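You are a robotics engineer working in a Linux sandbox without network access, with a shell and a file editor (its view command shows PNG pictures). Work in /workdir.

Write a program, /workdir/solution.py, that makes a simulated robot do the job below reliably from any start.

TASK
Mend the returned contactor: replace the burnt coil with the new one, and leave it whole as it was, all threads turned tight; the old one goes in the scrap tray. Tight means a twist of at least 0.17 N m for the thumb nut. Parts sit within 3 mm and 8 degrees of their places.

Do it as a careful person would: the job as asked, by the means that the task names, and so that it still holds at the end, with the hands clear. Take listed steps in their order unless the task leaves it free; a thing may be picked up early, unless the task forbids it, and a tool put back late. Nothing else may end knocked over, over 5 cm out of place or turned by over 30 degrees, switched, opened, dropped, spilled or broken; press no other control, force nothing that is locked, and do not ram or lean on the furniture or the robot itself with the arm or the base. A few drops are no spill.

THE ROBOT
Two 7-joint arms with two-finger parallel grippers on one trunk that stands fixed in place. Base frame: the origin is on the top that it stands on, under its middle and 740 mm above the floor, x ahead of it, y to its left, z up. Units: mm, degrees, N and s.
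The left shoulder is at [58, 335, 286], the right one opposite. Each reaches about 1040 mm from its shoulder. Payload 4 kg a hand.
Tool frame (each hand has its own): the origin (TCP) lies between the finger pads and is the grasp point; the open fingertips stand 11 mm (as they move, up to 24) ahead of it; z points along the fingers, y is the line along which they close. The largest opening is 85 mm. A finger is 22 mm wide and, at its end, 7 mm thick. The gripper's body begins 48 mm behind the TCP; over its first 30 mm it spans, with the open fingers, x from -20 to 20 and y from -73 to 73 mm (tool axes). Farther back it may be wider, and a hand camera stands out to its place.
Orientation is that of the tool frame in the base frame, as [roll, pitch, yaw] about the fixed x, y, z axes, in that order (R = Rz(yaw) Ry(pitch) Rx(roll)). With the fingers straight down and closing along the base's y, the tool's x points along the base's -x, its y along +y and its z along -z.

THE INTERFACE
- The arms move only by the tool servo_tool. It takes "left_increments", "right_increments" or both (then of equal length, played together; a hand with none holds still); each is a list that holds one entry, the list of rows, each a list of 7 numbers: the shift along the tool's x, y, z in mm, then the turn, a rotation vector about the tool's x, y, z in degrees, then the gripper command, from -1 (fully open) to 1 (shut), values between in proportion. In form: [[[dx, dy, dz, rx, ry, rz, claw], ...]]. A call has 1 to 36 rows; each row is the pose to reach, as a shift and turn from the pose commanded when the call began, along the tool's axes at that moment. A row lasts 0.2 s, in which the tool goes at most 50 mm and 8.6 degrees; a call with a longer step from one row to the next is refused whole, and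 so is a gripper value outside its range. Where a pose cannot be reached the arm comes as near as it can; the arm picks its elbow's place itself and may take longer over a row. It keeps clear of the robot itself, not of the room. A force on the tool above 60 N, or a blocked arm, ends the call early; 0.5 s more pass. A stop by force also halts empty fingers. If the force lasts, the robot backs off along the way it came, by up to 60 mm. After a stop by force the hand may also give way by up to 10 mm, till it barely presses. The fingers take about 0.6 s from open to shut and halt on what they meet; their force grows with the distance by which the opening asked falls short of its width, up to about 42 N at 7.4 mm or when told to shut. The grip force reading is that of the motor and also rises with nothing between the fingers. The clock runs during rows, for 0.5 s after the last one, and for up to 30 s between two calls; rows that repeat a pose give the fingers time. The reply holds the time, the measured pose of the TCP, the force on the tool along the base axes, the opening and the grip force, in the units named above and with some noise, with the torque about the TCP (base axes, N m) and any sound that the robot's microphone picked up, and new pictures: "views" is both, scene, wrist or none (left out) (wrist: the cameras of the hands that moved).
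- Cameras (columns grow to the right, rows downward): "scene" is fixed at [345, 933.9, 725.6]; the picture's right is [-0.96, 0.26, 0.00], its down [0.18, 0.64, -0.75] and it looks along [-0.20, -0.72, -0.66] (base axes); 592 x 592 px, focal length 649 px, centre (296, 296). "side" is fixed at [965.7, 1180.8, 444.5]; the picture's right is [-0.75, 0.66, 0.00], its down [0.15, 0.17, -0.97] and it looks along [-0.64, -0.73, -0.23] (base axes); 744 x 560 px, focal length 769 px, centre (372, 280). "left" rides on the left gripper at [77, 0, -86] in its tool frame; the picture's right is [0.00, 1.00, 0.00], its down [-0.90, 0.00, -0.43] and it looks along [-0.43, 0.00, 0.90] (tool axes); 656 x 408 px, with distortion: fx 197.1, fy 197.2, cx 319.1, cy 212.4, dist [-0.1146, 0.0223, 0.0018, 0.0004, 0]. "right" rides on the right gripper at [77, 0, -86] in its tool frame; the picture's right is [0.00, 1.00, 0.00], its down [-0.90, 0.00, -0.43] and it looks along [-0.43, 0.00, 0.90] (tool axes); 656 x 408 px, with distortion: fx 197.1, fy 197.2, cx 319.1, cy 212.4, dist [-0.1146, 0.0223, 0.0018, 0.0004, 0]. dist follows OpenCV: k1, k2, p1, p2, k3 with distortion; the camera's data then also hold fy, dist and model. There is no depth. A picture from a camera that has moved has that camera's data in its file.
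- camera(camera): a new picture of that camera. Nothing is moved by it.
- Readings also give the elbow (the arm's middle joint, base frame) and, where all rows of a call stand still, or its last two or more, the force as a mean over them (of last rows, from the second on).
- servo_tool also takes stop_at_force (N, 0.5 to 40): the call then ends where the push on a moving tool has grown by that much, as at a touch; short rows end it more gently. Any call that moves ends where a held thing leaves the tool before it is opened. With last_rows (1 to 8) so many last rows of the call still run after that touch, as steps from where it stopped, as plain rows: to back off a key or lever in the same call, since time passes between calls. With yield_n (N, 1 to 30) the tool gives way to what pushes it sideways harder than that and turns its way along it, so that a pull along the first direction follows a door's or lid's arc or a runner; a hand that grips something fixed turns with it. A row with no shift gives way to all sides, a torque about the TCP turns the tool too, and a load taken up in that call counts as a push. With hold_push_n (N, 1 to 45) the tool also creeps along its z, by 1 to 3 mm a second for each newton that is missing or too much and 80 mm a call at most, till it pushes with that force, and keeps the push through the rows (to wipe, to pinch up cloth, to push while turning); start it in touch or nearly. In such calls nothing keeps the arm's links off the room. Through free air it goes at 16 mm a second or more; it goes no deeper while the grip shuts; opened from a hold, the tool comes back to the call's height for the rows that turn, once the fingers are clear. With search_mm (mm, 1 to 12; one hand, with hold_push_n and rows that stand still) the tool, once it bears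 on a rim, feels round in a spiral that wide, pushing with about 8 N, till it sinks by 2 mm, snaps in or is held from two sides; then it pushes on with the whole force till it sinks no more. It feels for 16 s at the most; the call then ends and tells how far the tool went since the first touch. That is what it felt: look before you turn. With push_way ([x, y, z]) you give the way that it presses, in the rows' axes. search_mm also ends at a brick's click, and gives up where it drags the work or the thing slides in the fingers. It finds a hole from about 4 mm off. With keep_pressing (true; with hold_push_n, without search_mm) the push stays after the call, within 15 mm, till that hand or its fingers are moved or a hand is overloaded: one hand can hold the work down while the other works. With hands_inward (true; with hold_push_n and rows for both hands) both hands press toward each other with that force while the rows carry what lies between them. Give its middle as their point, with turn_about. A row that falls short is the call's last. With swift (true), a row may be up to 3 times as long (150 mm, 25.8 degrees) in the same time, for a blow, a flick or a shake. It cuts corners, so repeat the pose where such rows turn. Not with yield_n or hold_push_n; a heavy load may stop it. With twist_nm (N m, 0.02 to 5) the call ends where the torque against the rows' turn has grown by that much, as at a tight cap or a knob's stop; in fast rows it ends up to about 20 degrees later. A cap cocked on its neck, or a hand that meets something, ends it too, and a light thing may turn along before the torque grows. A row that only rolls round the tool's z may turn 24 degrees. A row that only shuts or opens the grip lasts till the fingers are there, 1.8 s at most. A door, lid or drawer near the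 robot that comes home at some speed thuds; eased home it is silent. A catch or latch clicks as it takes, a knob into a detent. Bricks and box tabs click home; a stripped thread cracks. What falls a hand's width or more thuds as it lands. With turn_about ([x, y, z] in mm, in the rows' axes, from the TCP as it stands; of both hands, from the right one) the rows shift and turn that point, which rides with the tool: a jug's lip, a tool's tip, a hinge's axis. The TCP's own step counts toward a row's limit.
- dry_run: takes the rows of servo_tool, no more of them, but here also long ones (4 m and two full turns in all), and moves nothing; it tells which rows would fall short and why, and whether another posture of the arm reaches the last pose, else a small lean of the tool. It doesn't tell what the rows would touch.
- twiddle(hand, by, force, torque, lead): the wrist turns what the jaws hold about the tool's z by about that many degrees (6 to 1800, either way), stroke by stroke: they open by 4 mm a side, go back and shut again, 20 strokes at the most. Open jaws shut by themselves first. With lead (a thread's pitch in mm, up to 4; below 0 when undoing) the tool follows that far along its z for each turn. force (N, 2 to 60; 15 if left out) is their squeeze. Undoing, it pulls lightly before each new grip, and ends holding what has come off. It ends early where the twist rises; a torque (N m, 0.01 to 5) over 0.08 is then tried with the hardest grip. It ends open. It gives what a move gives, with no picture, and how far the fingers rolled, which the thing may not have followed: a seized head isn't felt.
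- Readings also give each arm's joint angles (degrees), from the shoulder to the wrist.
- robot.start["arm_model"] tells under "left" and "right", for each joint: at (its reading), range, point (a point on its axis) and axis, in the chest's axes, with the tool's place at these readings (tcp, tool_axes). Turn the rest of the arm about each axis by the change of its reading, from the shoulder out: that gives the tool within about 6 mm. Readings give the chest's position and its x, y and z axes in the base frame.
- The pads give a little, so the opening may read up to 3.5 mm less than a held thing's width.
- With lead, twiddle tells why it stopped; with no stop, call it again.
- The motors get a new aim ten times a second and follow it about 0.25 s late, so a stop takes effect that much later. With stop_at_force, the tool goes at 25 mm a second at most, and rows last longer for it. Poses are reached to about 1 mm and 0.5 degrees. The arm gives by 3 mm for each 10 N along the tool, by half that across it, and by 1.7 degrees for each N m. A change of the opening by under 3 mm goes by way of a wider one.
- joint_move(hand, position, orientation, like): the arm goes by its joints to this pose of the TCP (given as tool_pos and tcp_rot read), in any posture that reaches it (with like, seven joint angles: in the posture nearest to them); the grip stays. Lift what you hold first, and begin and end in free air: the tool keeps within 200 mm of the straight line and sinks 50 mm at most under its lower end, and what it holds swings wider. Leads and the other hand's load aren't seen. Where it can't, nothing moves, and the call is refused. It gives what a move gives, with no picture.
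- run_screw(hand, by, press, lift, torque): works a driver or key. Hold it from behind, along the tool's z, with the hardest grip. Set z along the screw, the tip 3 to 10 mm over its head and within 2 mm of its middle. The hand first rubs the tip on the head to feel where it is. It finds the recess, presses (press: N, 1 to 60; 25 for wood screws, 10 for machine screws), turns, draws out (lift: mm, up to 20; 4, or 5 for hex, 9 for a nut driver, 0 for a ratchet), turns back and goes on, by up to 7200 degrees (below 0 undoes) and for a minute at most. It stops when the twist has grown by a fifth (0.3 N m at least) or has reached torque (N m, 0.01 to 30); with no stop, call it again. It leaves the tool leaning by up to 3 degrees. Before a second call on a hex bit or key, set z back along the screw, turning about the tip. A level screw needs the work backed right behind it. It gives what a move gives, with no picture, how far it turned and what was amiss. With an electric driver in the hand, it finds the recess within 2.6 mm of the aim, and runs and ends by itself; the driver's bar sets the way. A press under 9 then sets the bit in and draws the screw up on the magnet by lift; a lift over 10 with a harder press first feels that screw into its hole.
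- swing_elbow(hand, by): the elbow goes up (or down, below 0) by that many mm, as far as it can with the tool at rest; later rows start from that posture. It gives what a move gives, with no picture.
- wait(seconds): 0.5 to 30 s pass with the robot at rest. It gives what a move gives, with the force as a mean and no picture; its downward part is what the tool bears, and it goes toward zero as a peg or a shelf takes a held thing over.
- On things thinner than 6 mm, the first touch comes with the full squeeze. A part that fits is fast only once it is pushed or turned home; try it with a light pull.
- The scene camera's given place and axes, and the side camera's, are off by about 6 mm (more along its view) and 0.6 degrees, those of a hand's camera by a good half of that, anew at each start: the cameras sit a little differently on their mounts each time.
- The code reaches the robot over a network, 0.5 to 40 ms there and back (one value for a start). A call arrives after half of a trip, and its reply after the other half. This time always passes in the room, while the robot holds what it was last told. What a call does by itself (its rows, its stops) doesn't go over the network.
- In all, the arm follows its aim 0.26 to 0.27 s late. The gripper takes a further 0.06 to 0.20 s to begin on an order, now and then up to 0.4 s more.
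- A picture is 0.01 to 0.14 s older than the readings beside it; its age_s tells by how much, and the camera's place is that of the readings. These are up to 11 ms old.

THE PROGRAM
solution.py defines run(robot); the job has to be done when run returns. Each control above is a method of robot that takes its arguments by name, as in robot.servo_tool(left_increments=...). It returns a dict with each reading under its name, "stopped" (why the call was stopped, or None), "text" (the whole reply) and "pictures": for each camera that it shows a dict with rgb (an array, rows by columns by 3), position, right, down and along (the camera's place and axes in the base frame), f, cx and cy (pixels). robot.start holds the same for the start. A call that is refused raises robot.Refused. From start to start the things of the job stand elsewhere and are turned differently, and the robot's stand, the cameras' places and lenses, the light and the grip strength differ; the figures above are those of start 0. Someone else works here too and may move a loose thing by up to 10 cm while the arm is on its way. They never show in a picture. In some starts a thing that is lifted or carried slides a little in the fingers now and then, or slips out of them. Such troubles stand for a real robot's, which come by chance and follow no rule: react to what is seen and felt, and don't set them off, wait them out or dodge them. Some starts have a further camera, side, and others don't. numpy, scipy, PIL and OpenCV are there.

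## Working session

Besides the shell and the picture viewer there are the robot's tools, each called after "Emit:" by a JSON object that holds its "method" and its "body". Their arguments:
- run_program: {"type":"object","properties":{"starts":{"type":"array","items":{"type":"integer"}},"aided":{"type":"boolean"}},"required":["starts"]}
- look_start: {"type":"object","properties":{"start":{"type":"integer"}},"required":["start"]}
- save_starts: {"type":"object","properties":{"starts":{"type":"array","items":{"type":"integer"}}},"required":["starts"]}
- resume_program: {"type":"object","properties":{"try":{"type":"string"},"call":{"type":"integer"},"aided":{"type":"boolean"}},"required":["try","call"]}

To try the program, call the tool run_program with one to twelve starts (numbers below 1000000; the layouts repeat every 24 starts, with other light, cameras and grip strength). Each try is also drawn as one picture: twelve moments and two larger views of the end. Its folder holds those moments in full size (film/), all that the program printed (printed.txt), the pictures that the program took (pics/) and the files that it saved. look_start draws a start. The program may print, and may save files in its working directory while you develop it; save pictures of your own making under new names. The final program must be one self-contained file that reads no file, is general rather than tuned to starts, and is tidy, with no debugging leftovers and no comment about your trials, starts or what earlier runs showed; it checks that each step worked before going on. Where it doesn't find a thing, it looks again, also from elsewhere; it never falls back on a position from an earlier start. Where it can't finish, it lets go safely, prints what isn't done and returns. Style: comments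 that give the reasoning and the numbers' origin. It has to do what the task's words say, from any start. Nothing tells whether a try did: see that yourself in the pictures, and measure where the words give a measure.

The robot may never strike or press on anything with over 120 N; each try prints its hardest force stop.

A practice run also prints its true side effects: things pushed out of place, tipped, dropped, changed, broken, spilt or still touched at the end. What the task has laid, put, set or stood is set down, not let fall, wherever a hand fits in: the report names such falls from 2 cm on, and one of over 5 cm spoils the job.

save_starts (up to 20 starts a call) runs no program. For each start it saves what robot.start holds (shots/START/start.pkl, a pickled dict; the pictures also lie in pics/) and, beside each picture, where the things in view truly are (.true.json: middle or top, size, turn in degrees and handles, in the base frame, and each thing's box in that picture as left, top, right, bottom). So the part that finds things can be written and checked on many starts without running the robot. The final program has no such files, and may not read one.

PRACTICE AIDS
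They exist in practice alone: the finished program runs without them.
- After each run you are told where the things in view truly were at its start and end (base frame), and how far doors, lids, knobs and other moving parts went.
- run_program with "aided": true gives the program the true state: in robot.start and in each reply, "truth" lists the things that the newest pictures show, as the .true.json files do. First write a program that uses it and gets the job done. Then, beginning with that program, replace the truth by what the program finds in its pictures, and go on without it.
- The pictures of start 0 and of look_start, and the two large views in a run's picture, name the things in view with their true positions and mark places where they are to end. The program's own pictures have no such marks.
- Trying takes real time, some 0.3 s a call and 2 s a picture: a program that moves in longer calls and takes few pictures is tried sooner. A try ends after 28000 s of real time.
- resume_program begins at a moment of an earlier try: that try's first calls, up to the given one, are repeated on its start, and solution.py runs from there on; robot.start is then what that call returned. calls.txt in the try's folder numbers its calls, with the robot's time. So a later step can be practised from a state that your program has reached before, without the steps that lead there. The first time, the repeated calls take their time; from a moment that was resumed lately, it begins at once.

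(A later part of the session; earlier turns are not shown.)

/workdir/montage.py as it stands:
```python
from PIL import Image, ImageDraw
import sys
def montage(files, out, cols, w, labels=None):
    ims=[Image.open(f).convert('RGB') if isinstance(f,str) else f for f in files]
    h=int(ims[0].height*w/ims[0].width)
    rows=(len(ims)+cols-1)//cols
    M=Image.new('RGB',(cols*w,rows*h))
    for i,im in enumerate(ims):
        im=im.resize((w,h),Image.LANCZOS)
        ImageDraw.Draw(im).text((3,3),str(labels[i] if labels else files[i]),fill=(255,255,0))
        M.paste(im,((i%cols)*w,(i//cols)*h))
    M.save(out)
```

View /workdir/pics/m_scene1.png

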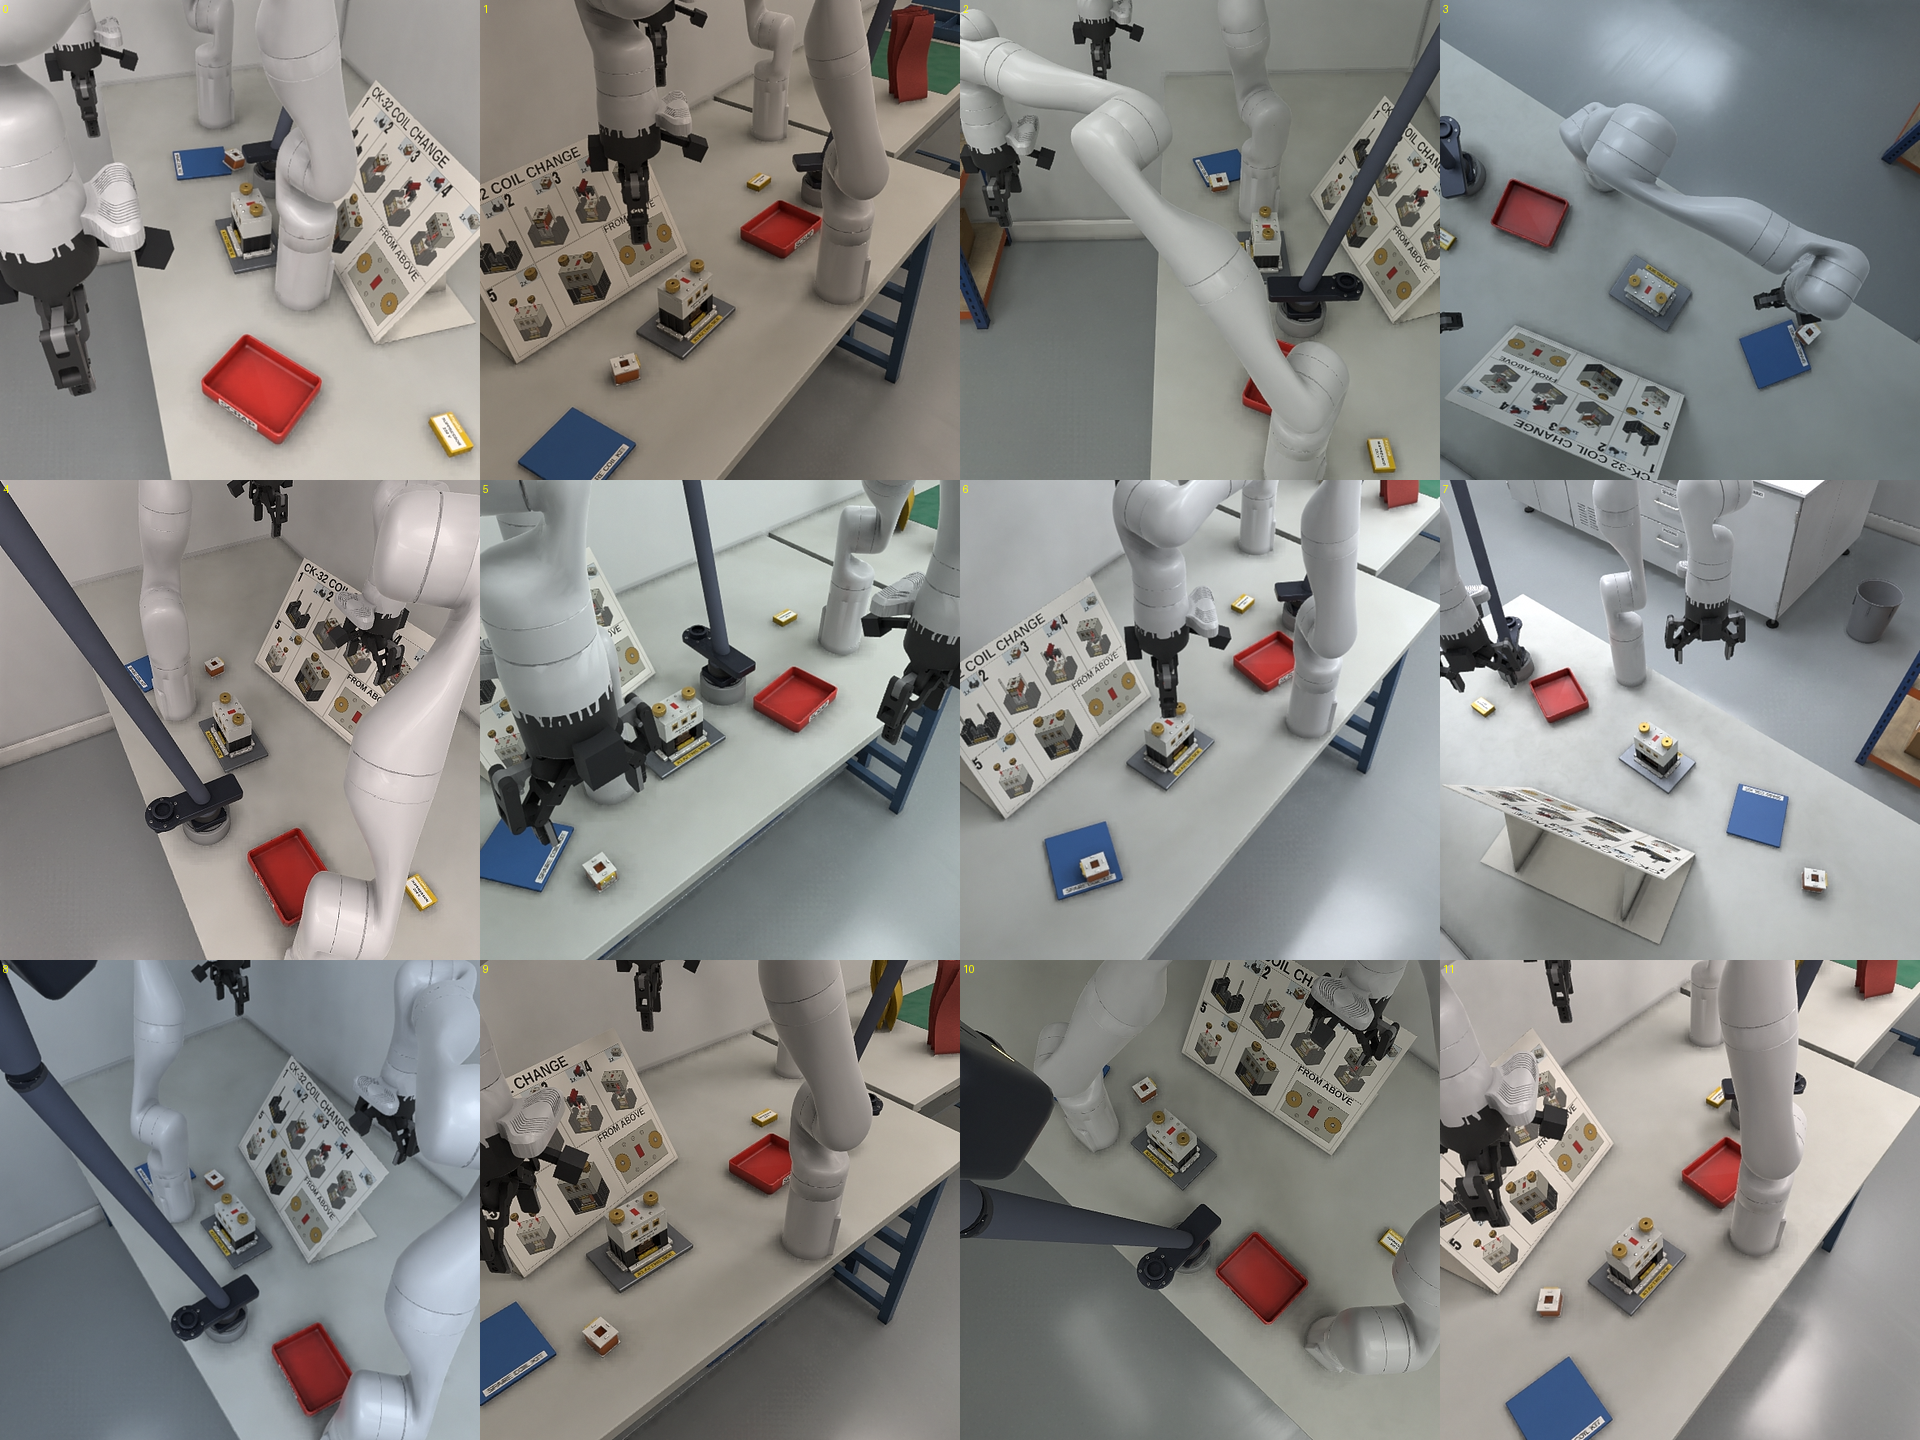

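View /workdir/pics/m_scene2.png

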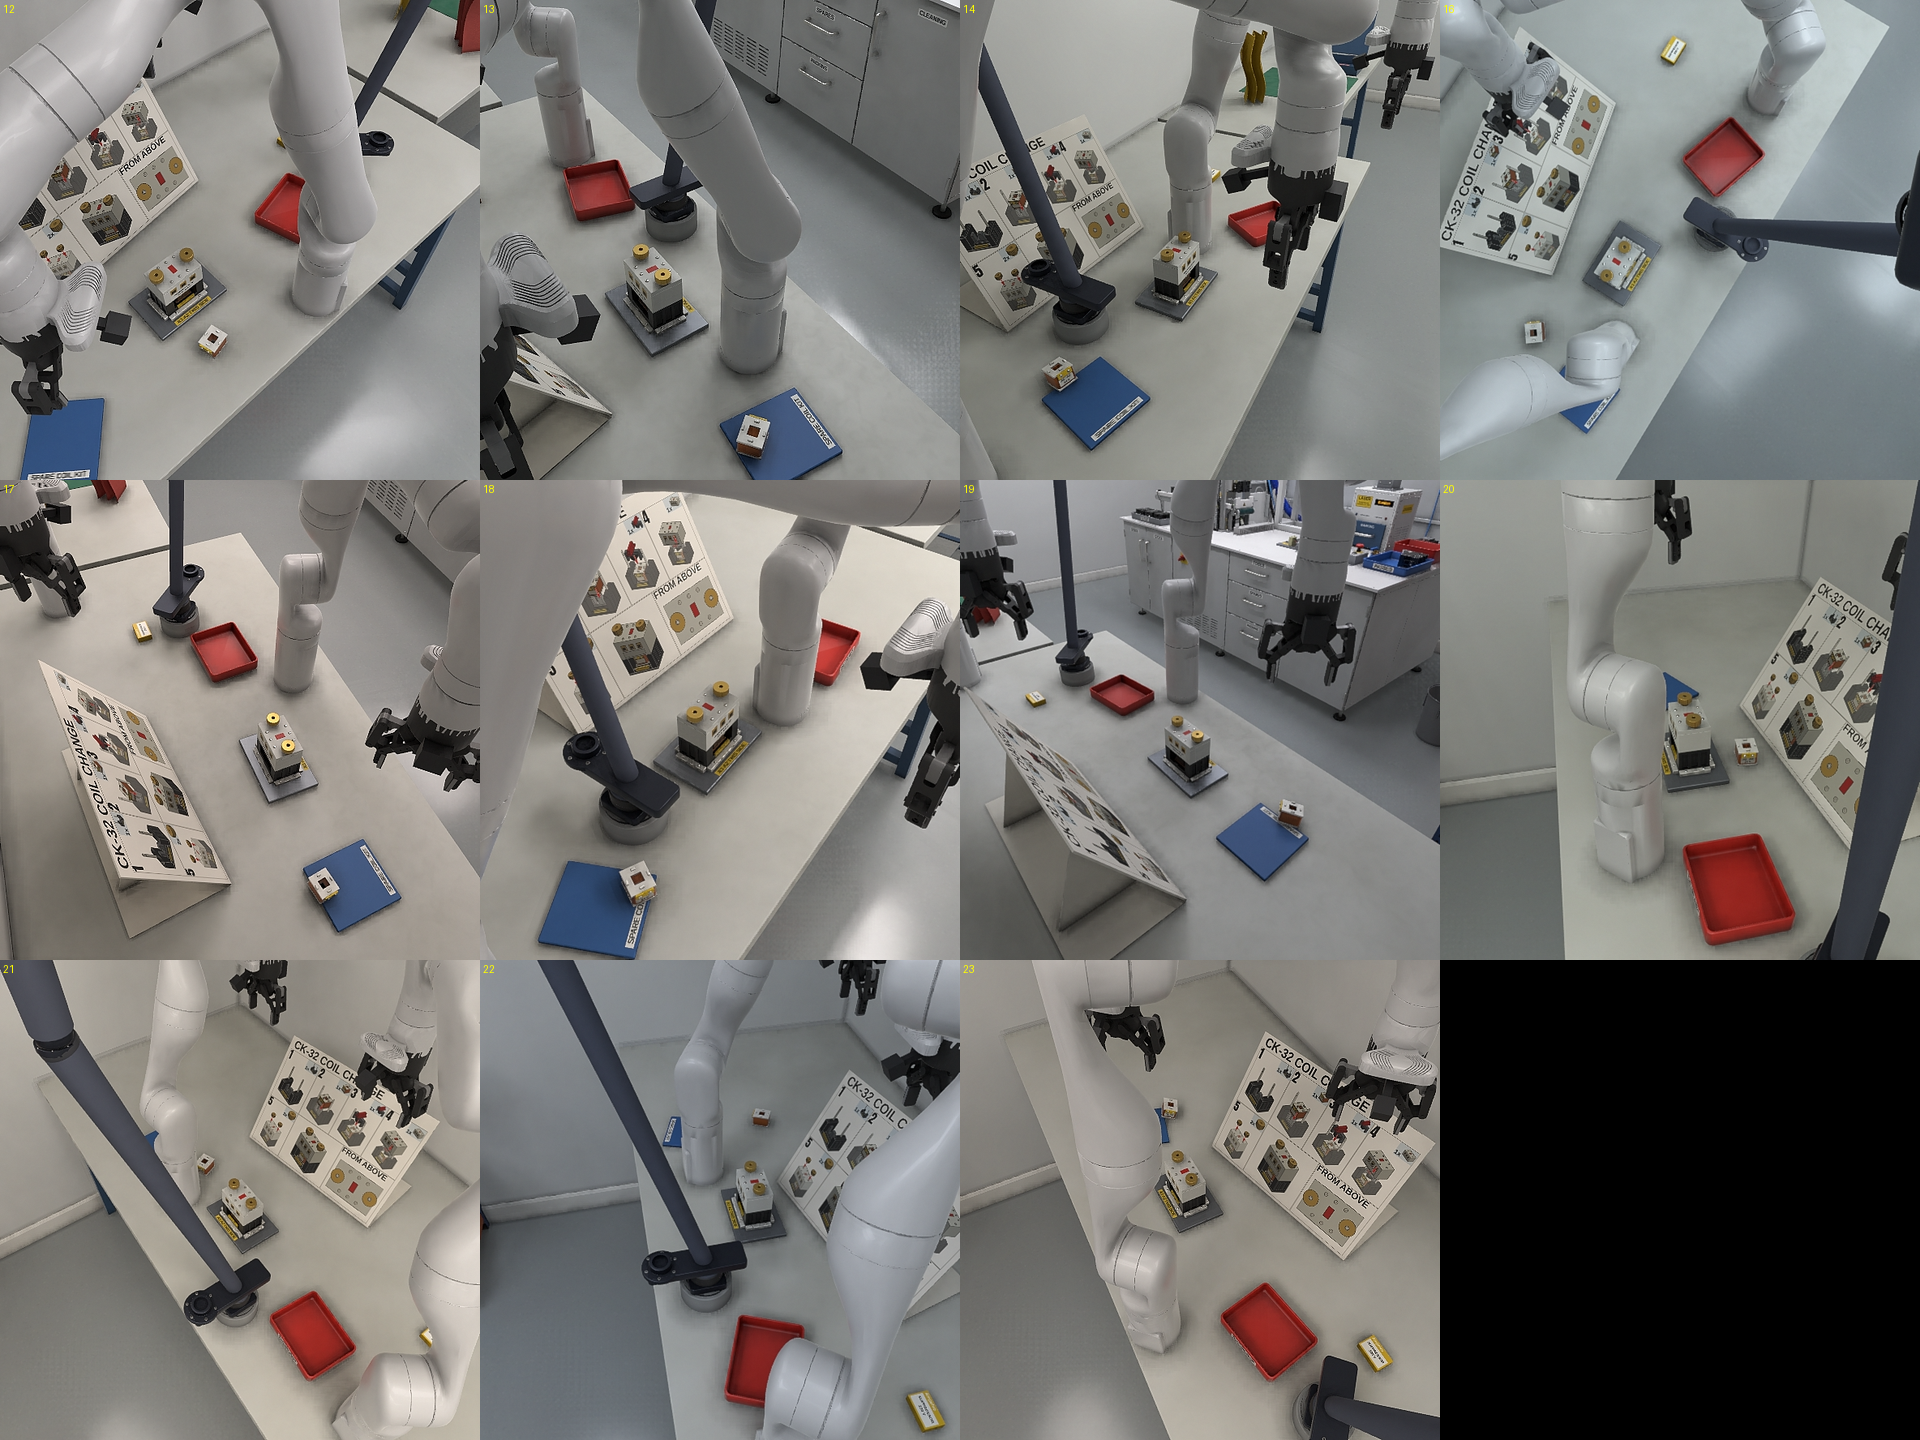

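View /workdir/pics/m_side1.png

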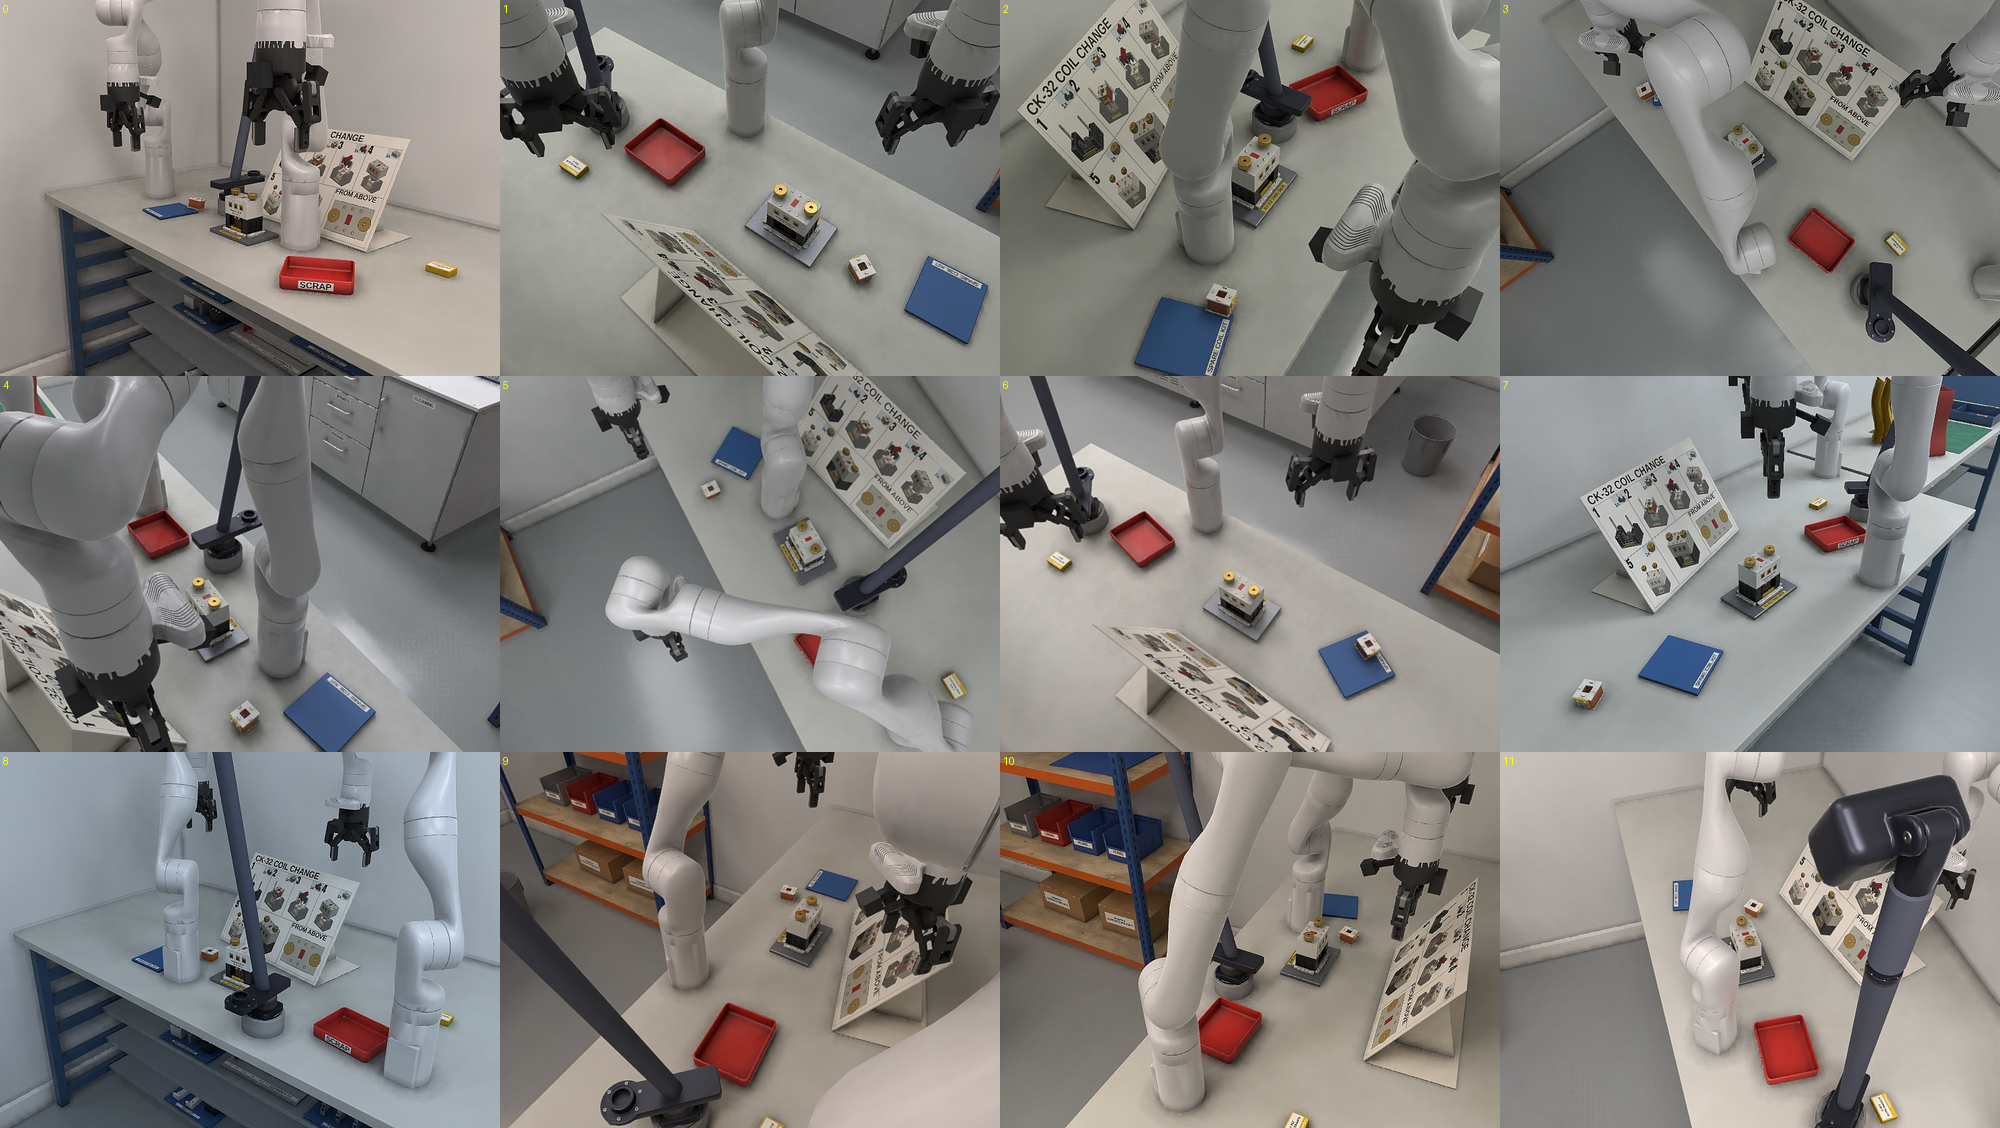

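```bash
cd /workdir; cat > solution.py <<'E'
import numpy as np, os, json
from scipy.spatial.transform import Rotation as Rot

def down(psi):
    c,s=np.cos(np.radians(psi)),np.sin(np.radians(psi))
    return np.array([[c,s,0],[s,-c,0],[0,0,-1.]])
class Hand:
    def __init__(s,robot,name,rd):
        s.r=robot;s.n=name;s.rd=rd;s.claw=-1
    def pose(s):
        return np.array(s.rd[s.n+'_tool_pos']),Rot.from_euler('xyz',s.rd[s.n+'_tcp_rot'],degrees=True).as_matrix()
    def rows(s,p,R,step=40,claw=None):
        p0,R0=s.pose()
        d=R0.T@(np.array(p)-p0); w=Rot.from_matrix(R0.T@R).as_rotvec(degrees=True)
        n=int(max(1,np.ceil(np.linalg.norm(d)/step),np.ceil(np.linalg.norm(w)/8)))
        if claw is not None: s.claw=claw
        return [[*map(float,d*k/n),*map(float,w*k/n),s.claw] for k in range(1,n+1)]
    def go(s,p,R,step=40,claw=None,**kw):
        rows=s.rows(p,R,step,claw)
        s.rd=s.r.servo_tool(**{s.n+'_increments':[rows+[rows[-1]]]},**kw)
        return s.rd
def run(robot):
    print(os.getcwd(), os.listdir('.'), [a for a in dir(robot) if not a.startswith('_')])
    print(json.dumps(robot.start['truth']))
    L=Hand(robot,'left',robot.start)
    c=np.array([364,378,0.])
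    r=robot.dry_run(left_increments=[L.rows(c+[0,0,200],down(135))]); print(r)
    r=robot.dry_run(left_increments=[L.rows([150,330,50],down(135))]); print(r)
    r=L.go(c+[0,0,200],down(135),views='both'); print(r['text']); print({k:v for k,v in r.items() if k not in('pictures','text','truth')})
    r=L.go(c+[0,0,140],down(135),views='wrist'); print(r['text'])
    r=L.go(c+[0,0,140],down(225),views='wrist'); print(r['text'])
    r=L.go(c+[0,0,200],down(135),views='wrist'); print(r['text'])
    r=L.go(c+[-60,60,140],down(135),views='wrist'); print(r['text'])
    r=L.go(c+[-60,60,60],down(135),views='wrist'); print(r['text'])
    r=L.go(c+[-60,60,200],down(135)); 
    r=L.go([480,492,200],down(135),views='wrist'); print(r['text'])
    r=L.go([480,492,60],down(135),views='wrist'); print(r['text'])
    r=L.go([480,492,60],down(180),views='wrist'); print(r['text'])
    print(json.dumps(r['truth']))
    r=robot.camera(camera='side'); print({k:v for k,v in r.items() if k not in('pictures','truth')})
E
```

```text
(no output)
```

Emit:
{"method": "run_program", "body": {"starts": [1], "aided": true}}

```text
start 1: the program ran to its end; ended at 19 s after 13 calls; force stops 0; side effects: none; picture: runs/003_start1/film.png
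truly, at the start (base frame, mm): new coil middle [480.0, 492.0, 17.0], turned -78.0 degrees; contact head middle [364.0, 378.0, 79.0], turned -135.0 degrees; thumb nut middle [388.0, 402.0, 110.0], turned -135.0 degrees; thumb nut middle [340.0, 354.0, 110.0], turned -135.0 degrees; burnt coil middle [363.0, 379.0, 42.0], turned -135.0 degrees; scrap tray top [130.0, 132.0, 4.0], turned -138.0 degrees; magnet housing middle [364.0, 378.0, 62.0], turned -135.0 degrees; repair jig middle [364.0, 378.0, 9.0], turned -135.0 degrees; spare coil kit board middle [558.0, 639.0, 4.0], turned -131.0 degrees; coil change leaflet middle [564.0, 235.0, 133.0], turned -141.0 degrees; scrap tray middle [130.0, 132.0, 15.0], turned -138.0 degrees; yellow box middle [138.0, -74.0, 8.0], turned -134.0 degrees
truly, at the end (base frame, mm): new coil middle [480.0, 492.0, 17.0], turned -78.0 degrees; contact head middle [364.0, 378.0, 79.0], turned -135.0 degrees; thumb nut middle [388.0, 402.0, 110.0], turned -135.0 degrees; thumb nut middle [340.0, 354.0, 110.0], turned -135.0 degrees; burnt coil middle [363.0, 379.0, 42.0], turned -135.0 degrees; scrap tray top [130.0, 132.0, 4.0], turned -138.0 degrees; magnet housing middle [364.0, 378.0, 62.0], turned -135.0 degrees; repair jig middle [364.0, 378.0, 9.0], turned -135.0 degrees; spare coil kit board middle [558.0, 639.0, 4.0], turned -131.0 degrees; coil change leaflet middle [564.0, 235.0, 133.0], turned -141.0 degrees; scrap tray middle [130.0, 132.0, 15.0], turned -138.0 degrees; yellow box middle [138.0, -74.0, 8.0], turned -134.0 degrees
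0, 285.8]
chest axes: [[1.0, 0.0, 0.0], [0.0, 1.0, 0.0], [0.0, 0.0, 1.0]]
t: 19.0
left_tool_pos: [479.8, 492.4, 60.7]
left_tcp_rot: [-180.0, 0.3, -179.8]
left_ft_force: [-0.3, -0.1, 0.0]
left_ft_torque: [0.02, -0.01, -0.03]
left_grip_width: 85.1
left_grip_force: 0.1
left_joint angles: [12.5, 47.9, 54.2, 106.2, -49.4, 52.7, -114.8]
left_elbow: [369.2, 268.4, 562.7]
right_tool_pos: [373.5, 44.7, 353.9]
right_tcp_rot: [-180.0, 0.0, 180.0]
right_ft_force: [0.4, 0.4, 0.8]
right_ft_torque: [0.04, 0.01, 0.0]
right_grip_width: 85.1
right_grip_force: 0.0
right_joint angles: [50.0, 24.5, 0.2, 66.5, -0.1, 89.0, 130.1]
right_elbow: [174.6, -199.9, 671.6]
left joints allow a turn about the tool's z of: [360.0, -70.0]
chest position: [0.2, -0.0, 285.8]
chest axes: [[1.0, 0.0, 0.0], [0.0, 1.0, 0.0], [0.0, 0.0, 1.0]]
[{"name": "new coil", "centre": [480.0, 492.0, 17.0], "size": [36.0, 45.0, 33.0], "yaw": -78.0, "tilt": 0, "foot_top_z": [0.0, 33.0]}, {"name": "contact head", "centre": [364.0, 378.0, 79.0], "size": [88.0, 56.0, 46.0], "yaw": -135.0, "tilt": 0, "foot_top_z": [56.0, 102.0]}, {"name": "thumb nut", "centre": [388.0, 402.0, 110.0], "size": [25.0, 25.0, 17.0], "yaw": -135.0, "tilt": 0, "foot_top_z": [102.0, 119.0]}, {"name": "thumb nut", "centre": [340.0, 354.0, 110.0], "size": [25.0, 25.0, 17.0], "yaw": -135.0, "tilt": 0, "foot_top_z": [102.0, 119.0]}, {"name": "burnt coil", "centre": [363.0, 379.0, 42.0], "size": [36.0, 45.0, 33.0], "yaw": -135.0, "tilt": 0, "foot_top_z": [25.0, 58.0]}, {"name": "scrap tray", "top": [130.0, 132.0, 4.0], "size": [136.0, 106.0], "yaw": -138.0}, {"name": "magnet housing", "centre": [364.0, 378.0, 62.0], "size": [88.0, 56.0, 104.0], "yaw": -135.0, "tilt": 0, "foot_top_z": [10.0, 114.0]}, {"name": "repair jig", "centre": [364.0, 378.0, 9.0], "size":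 [160.0, 110.0, 17.0], "yaw": -135.0, "tilt": 0, "foot_top_z": [0.0, 17.0]}, {"name": "spare coil kit board", "centre": [558.0, 639.0, 4.0], "size": [120.0, 130.0, 8.0], "yaw": -131.0, "tilt": 0, "foot_top_z": [0.0, 8.0]}, {"name": "coil change leaflet", "centre": [564.0, 235.0, 133.0], "size": [420.0, 193.0, 265.0], "yaw": -141.0, "tilt": 0, "foot_top_z": [0.0, 265.0]}, {"name": "scrap tray", "centre": [130.0, 132.0, 15.0], "size": [150.0, 120.0, 30.0], "yaw": -138.0, "tilt": 0, "foot_top_z": [0.0, 30.0]}, {"name": "yellow box", "centre": [138.0, -74.0, 8.0], "size": [56.0, 36.0, 16.0], "yaw": -134.0, "tilt": 0, "foot_top_z": [0.0, 16.0]}]
{'stopped': None, 'text': 'taken', 'taken': ''}
```

```bash
cd /workdir; ls runs/003_start1 runs/003_start1/*/; cat runs/003_start1/calls.txt | cut -c1-250; grep -v '^right\|^chest\|^\[{' runs/003_start1/printed.txt | cut -c1-1500 | head -40
```

```text
runs/003_start1:
calls.txt
film
film.png
pics
printed.txt
solution.py

runs/003_start1/film/:
00_0s.png
01_0s.png
02_2s.png
03_2s.png
04_2s.png
05_9s.png
06_9s.png
07_15s.png
08_15s.png
09_15s.png
10_19s.png
11_19s.png

runs/003_start1/pics/:
000_left.json
000_left.png
000_right.json
000_right.png
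000_scene.json
000_scene.png
000_side.json
000_side.png
003_left.json
003_left.png
003_scene.json
003_scene.png
004_left.json
004_left.png
005_left.json
005_left.png
006_left.json
006_left.png
008_left.json
008_left.png
009_left.json
009_left.png
011_left.json
011_left.png
013_left.json
013_left.png
014_left.json
014_left.png
015_side.json
015_side.png
1 0.1 s dry_run
2 0.1 s dry_run
3 2.0 s servo_tool
4 3.2 s servo_tool
5 6.3 s servo_tool
6 9.5 s servo_tool
7 10.8 s servo_tool
8 12.2 s servo_tool
9 13.8 s servo_tool
10 15.5 s servo_tool
11 17.0 s servo_tool
12 19.0 s servo_tool
13 19.0 s camera
/workdir/runs/003_start1 ['.link', 'solution.py', 'printed.txt', 'pics'] ['Refused', 'start']
{'stopped': None, 'text': 'every row is in reach', 'every row is in reach': '', 'truth': [{'name': 'new coil', 'centre': [480.0, 492.0, 17.0], 'size': [36.0, 45.0, 33.0], 'yaw': -78.0, 'tilt': 0, 'foot_top_z': [0.0, 33.0]}, {'name': 'contact head', 'centre': [364.0, 378.0, 79.0], 'size': [88.0, 56.0, 46.0], 'yaw': -135.0, 'tilt': 0, 'foot_top_z': [56.0, 102.0]}, {'name': 'thumb nut', 'centre': [388.0, 402.0, 110.0], 'size': [25.0, 25.0, 17.0], 'yaw': -135.0, 'tilt': 0, 'foot_top_z': [102.0, 119.0]}, {'name': 'thumb nut', 'centre': [340.0, 354.0, 110.0], 'size': [25.0, 25.0, 17.0], 'yaw': -135.0, 'tilt': 0, 'foot_top_z': [102.0, 119.0]}, {'name': 'burnt coil', 'centre': [363.0, 379.0, 42.0], 'size': [36.0, 45.0, 33.0], 'yaw': -135.0, 'tilt': 0, 'foot_top_z': [25.0, 58.0]}, {'name': 'scrap tray', 'top': [130.0, 132.0, 4.0], 'size': [136.0, 106.0], 'yaw': -138.0}, {'name': 'magnet housing', 'centre': [364.0, 378.0, 62.0], 'size': [88.0, 56.0, 104.0], 'yaw': -135.0, 'tilt': 0, 'foot_top_z': [10.0, 114.0]}, {'name': 'repair jig', 'centre': [364.0, 378.0, 9.0], 'size': [160.0, 110.0, 17.0], 'yaw':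 -135.0, 'tilt': 0, 'foot_top_z': [0.0, 17.0]}, {'name': 'spare coil kit board', 'centre': [558.0, 639.0, 4.0], 'size': [120.0, 130.0, 8.0], 'yaw': -131.0, 'tilt': 0, 'foot_top_z': [0.0, 8.0]}, {'name': 'coil change leaflet', 'centre': [564.0, 235.0, 133.0], 'size': [420.0, 193.0, 265.0], 'yaw': -141.0, 'tilt': 0, 'foot_top_z': [0.0, 265.0]}, {'name': 'scrap tray', 'centre': [130.0, 132.0,
{'stopped': None, 'text': 'left hand would fall short: row 9, 10, 11, 12 (row 9: joint 4 at its end (1 is at the shoulder); short by 17.0 mm and 2.0 degrees; no clear posture reaches the last pose from here)', 'left hand would fall short': 'row 9, 10, 11, 12 (row 9: joint 4 at its end (1 is at the shoulder); short by 17.0 mm and 2.0 degrees; no clear posture reaches the last pose from here)', 'truth': [{'name': 'new coil', 'centre': [480.0, 492.0, 17.0], 'size': [36.0, 45.0, 33.0], 'yaw': -78.0, 'tilt': 0, 'foot_top_z': [0.0, 33.0]}, {'name': 'contact head', 'centre': [364.0, 378.0, 79.0], 'size': [88.0, 56.0, 46.0], 'yaw': -135.0, 'tilt': 0, 'foot_top_z': [56.0, 102.0]}, {'name': 'thumb nut', 'centre': [388.0, 402.0, 110.0], 'size': [25.0, 25.0, 17.0], 'yaw': -135.0, 'tilt': 0, 'foot_top_z': [102.0, 119.0]}, {'name': 'thumb nut', 'centre': [340.0, 354.0, 110.0], 'size': [25.0, 25.0, 17.0], 'yaw': -135.0, 'tilt': 0, 'foot_top_z': [102.0, 119.0]}, {'name': 'burnt coil', 'centre': [363.0, 379.0, 42.0], 'size': [36.0, 45.0, 33.0], 'yaw': -135.0, 'tilt': 0, 'foot_top_z': [25.0, 58.0]}, {'name': 'scrap tray', 'top': [130.0, 132.0, 4.0], 'size': [136.0, 106.0], 'yaw': -138.0}, {'name': 'magnet housing', 'centre': [364.0, 378.0, 62.0], 'size': [88.0, 56.0, 104.0], 'yaw': -135.0, 'tilt': 0, 'foot_top_z': [10.0, 114.0]}, {'name': 'repair jig', 'centre': [364.0, 378.0, 9.0], 'size': [160.0, 110.0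, 17.0], 'yaw': -135.0, 'tilt': 0, 'foot_top_z': [0.0, 17.0]}, {'name': 'spare coil kit boa
t: 2.0
left_tool_pos: [362.7, 378.1, 201.1]
left_tcp_rot: [-180.0, -0.2, 135.0]
left_ft_force: [-0.3, 0.8, 0.3]
left_ft_torque: [-0.04, 0.01, 0.03]
left_grip_width: 85.1
left_grip_force: 0.1
left_joint angles: [10.1, 7.8, 21.7, 120.3, -3.4, 52.6, -121.6]
left_elbow: [122.3, 322.1, 701.5]
left joints allow a turn about the tool's z of: [300.0, -60.0]
{'stopped': None, 't': 2.0, 'left_tool_pos': [362.7, 378.1, 201.1], 'left_tcp_rot': [-180.0, -0.2, 135.0], 'left_ft_force': [-0.3, 0.8, 0.3], 'left_ft_torque': [-0.04, 0.01, 0.03], 'left_grip_width': 85.1, 'left_grip_force': 0.1, 'left_joint angles': [10.1, 7.8, 21.7, 120.3, -3.4, 52.6, -121.6], 'left_elbow': [122.3, 322.1, 701.5], 'right_tool_pos': [373.5, 44.7, 354.0], 'right_tcp_rot': [-180.0, 0.0, 180.0], 'right_ft_force': [0.4, 1.0, 0.3], 'right_ft_torque': [0.01, 0.01, 0.0], 'right_grip_width': 85.1, 'right_grip_force': 0.0, 'right_joint angles': [50.0, 24.4, 0.2, 66.5, -0.1, 89.0, 130.1], 'right_elbow': [174.6, -199.9, 671.6], "left joints allow a turn about the tool's z of": [300.0, -60.0], 'chest position': [0.2, -0.0, 285.8], 'chest axes': [[1.0, 0.0, 0.0], [0.0, 1.0, 0.0], [0.0, 0.0, 1.0]]}
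t: 3.2
left_tool_pos: [365.4, 378.2, 138.2]
left_tcp_rot: [179.9, 0.1, 135.0]
left_ft_force: [-0.5, 0.8, 0.0]
left_ft_torque: [-0.03, 0.02, 0.01]
left_grip_width: 85.1
left_grip_force: 0.1
left_joint angles: [7.7, 15.4, 20.6, 126.4, -8.5, 39.3, -116.3]
left_elbow: [172.5, 321.2, 690.8]
left joints allow a turn about the tool's z of: [360.0, -110.0]
t: 6.3
left_tool_pos: [363.8, 376.4, 140.9]
left_tcp_rot: [180.0, -0.1, -134.9]
left_ft_force: [-0.1, 0.6, -0.2]
left_ft_torque: [-0.02, -0.02, 0.0]
left_grip_width: 85.1
left_grip_force: 0.0
left_joint angles: [44.0, 26.8, 71.4, 127.2, -34.3, 49.2, -175.7]
left_elbow: [207.7, 204.6, 659.6]
left joints allow a turn about the tool's z of: [360.0, -20.0]
t: 9.5
left_tool_pos: [363.5, 379.4, 200.1]
left_tcp_rot: [-179.9, 0.2, 134.8]
left_ft_force: [0.7, -0.7, -0.5]
left_ft_torque: [0.0, 0.03, -0.01]
left_grip_width: 85.1
```

View /workdir/runs/003_start1/film.png

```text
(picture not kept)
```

```bash
cd /workdir; python3 -c "
from montage import *
import glob
F=sorted(glob.glob('runs/003_start1/pics/0*_left.png'))[1:]
montage(F,'pics/m.png',3,656,[f[-12:] for f in F])
"
```

```text
(no output)
```

View /workdir/pics/m.png

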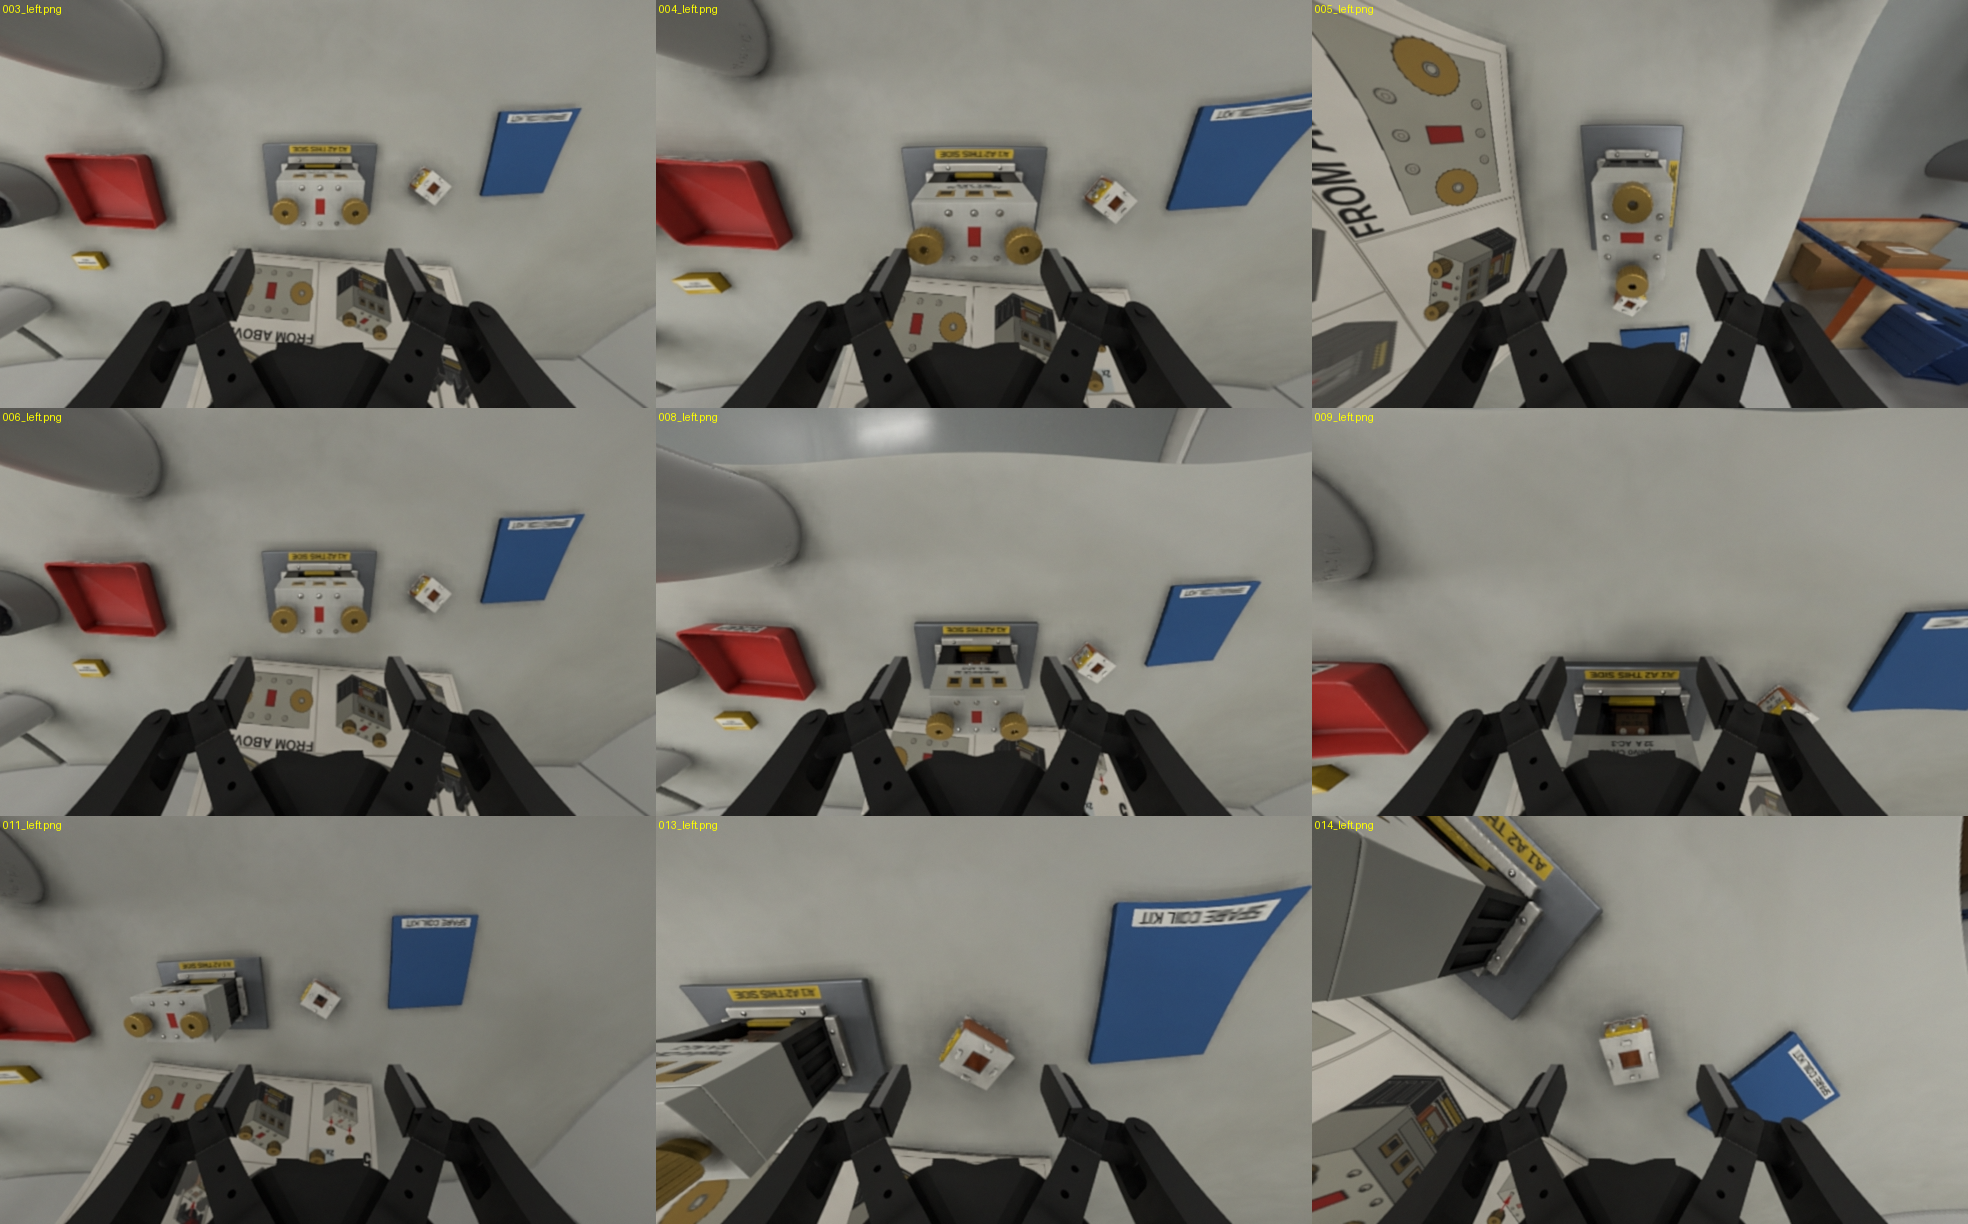

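```bash
cd /workdir; cat > devlib.py <<'E'
import numpy as np, os, json
from scipy.spatial.transform import Rotation as Rot
np.set_printoptions(precision=1,suppress=True)
def down(psi):
    c,s=np.cos(np.radians(psi)),np.sin(np.radians(psi))
    return np.array([[c,s,0],[s,-c,0],[0,0,-1.]])
STD=('t','stopped','pictures','text','truth','chest position','chest axes')
class Hand:
    def __init__(s,robot,name,rd,claw=-1):
        s.r=robot;s.n=name;s.rd=rd;s.claw=claw;s.sync()
    def sync(s): s.cp,s.cR=s.pose()
    def pose(s):
        return np.array(s.rd[s.n+'_tool_pos']),Rot.from_euler('xyz',s.rd[s.n+'_tcp_rot'],degrees=True).as_matrix()
    def show(s,tag=''):
        r=s.rd;n=s.n
        extra={k:v for k,v in r.items() if k not in STD and not k.startswith(('left_','right_','arm_model')) and 'allow' not in k}
        print(tag,'t',r['t'],'p',r[n+'_tool_pos'],r[n+'_tcp_rot'],'F',r[n+'_ft_force'],'T',r[n+'_ft_torque'],'w',r[n+'_grip_width'],r[n+'_grip_force'],'q',np.array(r[n+'_joint angles']).round().astype(int),r['stopped'] or '',extra or '')
    def truth(s,*names):
        for t in s.rd.get('truth',[]):
            if 'centre' in t and (not names or any(n in t['name'] for n in names)): print('     ',t['name'],t['centre'],t['size'],t['yaw'],t['tilt'],t['foot_top_z'])
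    def rows(s,p,R,step=40,claw=None):
        p0,R0=s.cp,s.cR
        d=R0.T@(np.array(p)-p0); w=Rot.from_matrix(R0.T@R).as_rotvec(degrees=True)
        n=int(max(1,np.ceil(np.linalg.norm(d)/step),np.ceil(np.linalg.norm(w)/8)))
        if claw is not None: s.claw=claw
        return [[*map(float,d*k/n),*map(float,w*k/n),s.claw] for k in range(1,n+1)]
    def go(s,p,R=None,step=40,claw=None,hold=1,tag='go',**kw):
        if R is None: R=s.cR
        rows=s.rows(p,R,step,claw)
        s.rd=s.r.servo_tool(**{s.n+'_increments':[rows+[rows[-1]]*hold]},**kw)
        s.cp,s.cR=np.array(p,float),R
        if s.rd['stopped'] or 'hold_push_n' in kw or 'yield_n' in kw: s.sync()
        s.show(tag)
        return s.rd
    def fine(s,p,R=None,n=3,**kw):
        if R is None: R=s.cR
        for i in range(n):
            m,M=s.pose(); e=np.array(p)-m
            if np.abs(e).max()<0.25: break
            s.go(s.cp+e,R@M.T@s.cR,tag='fine',hold=0)
    def grip(s,w=None,claw=None,**kw):
        if claw is None: claw=1-2*w/85
        return s.go(s.cp,s.cR,claw=float(claw),hold=1,tag='grip',**kw)
    def call(s,name,**kw):
        s.rd=getattr(s.r,name)(**kw); s.sync(); s.show(name); return s.rd
E
cat > solution.py <<'E'
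import sys; sys.path.insert(0,'/workdir')
from devlib import *
def run(robot):
    L=Hand(robot,'left',robot.start)
    c=np.array([364,378,0.])
    n1=np.array([340,354,0.])
    L.go(n1+[0,0,170],down(135),claw=0)
    L.fine(n1+[0,0,170],down(135))
    L.go(n1+[0,0,129],step=15)
    L.fine(n1+[0,0,129],down(135))
    L.grip(40,views='wrist')
    for i in range(4):
        r=L.call('twiddle',hand='left',by=-720,lead=-1.0,force=30); print(r['text'])
        r=robot.camera(camera='left'); L.rd['truth']=r['truth']; L.truth('nut')
        if L.rd['left_grip_force']>5: break
E
```

```text
(no output)
```

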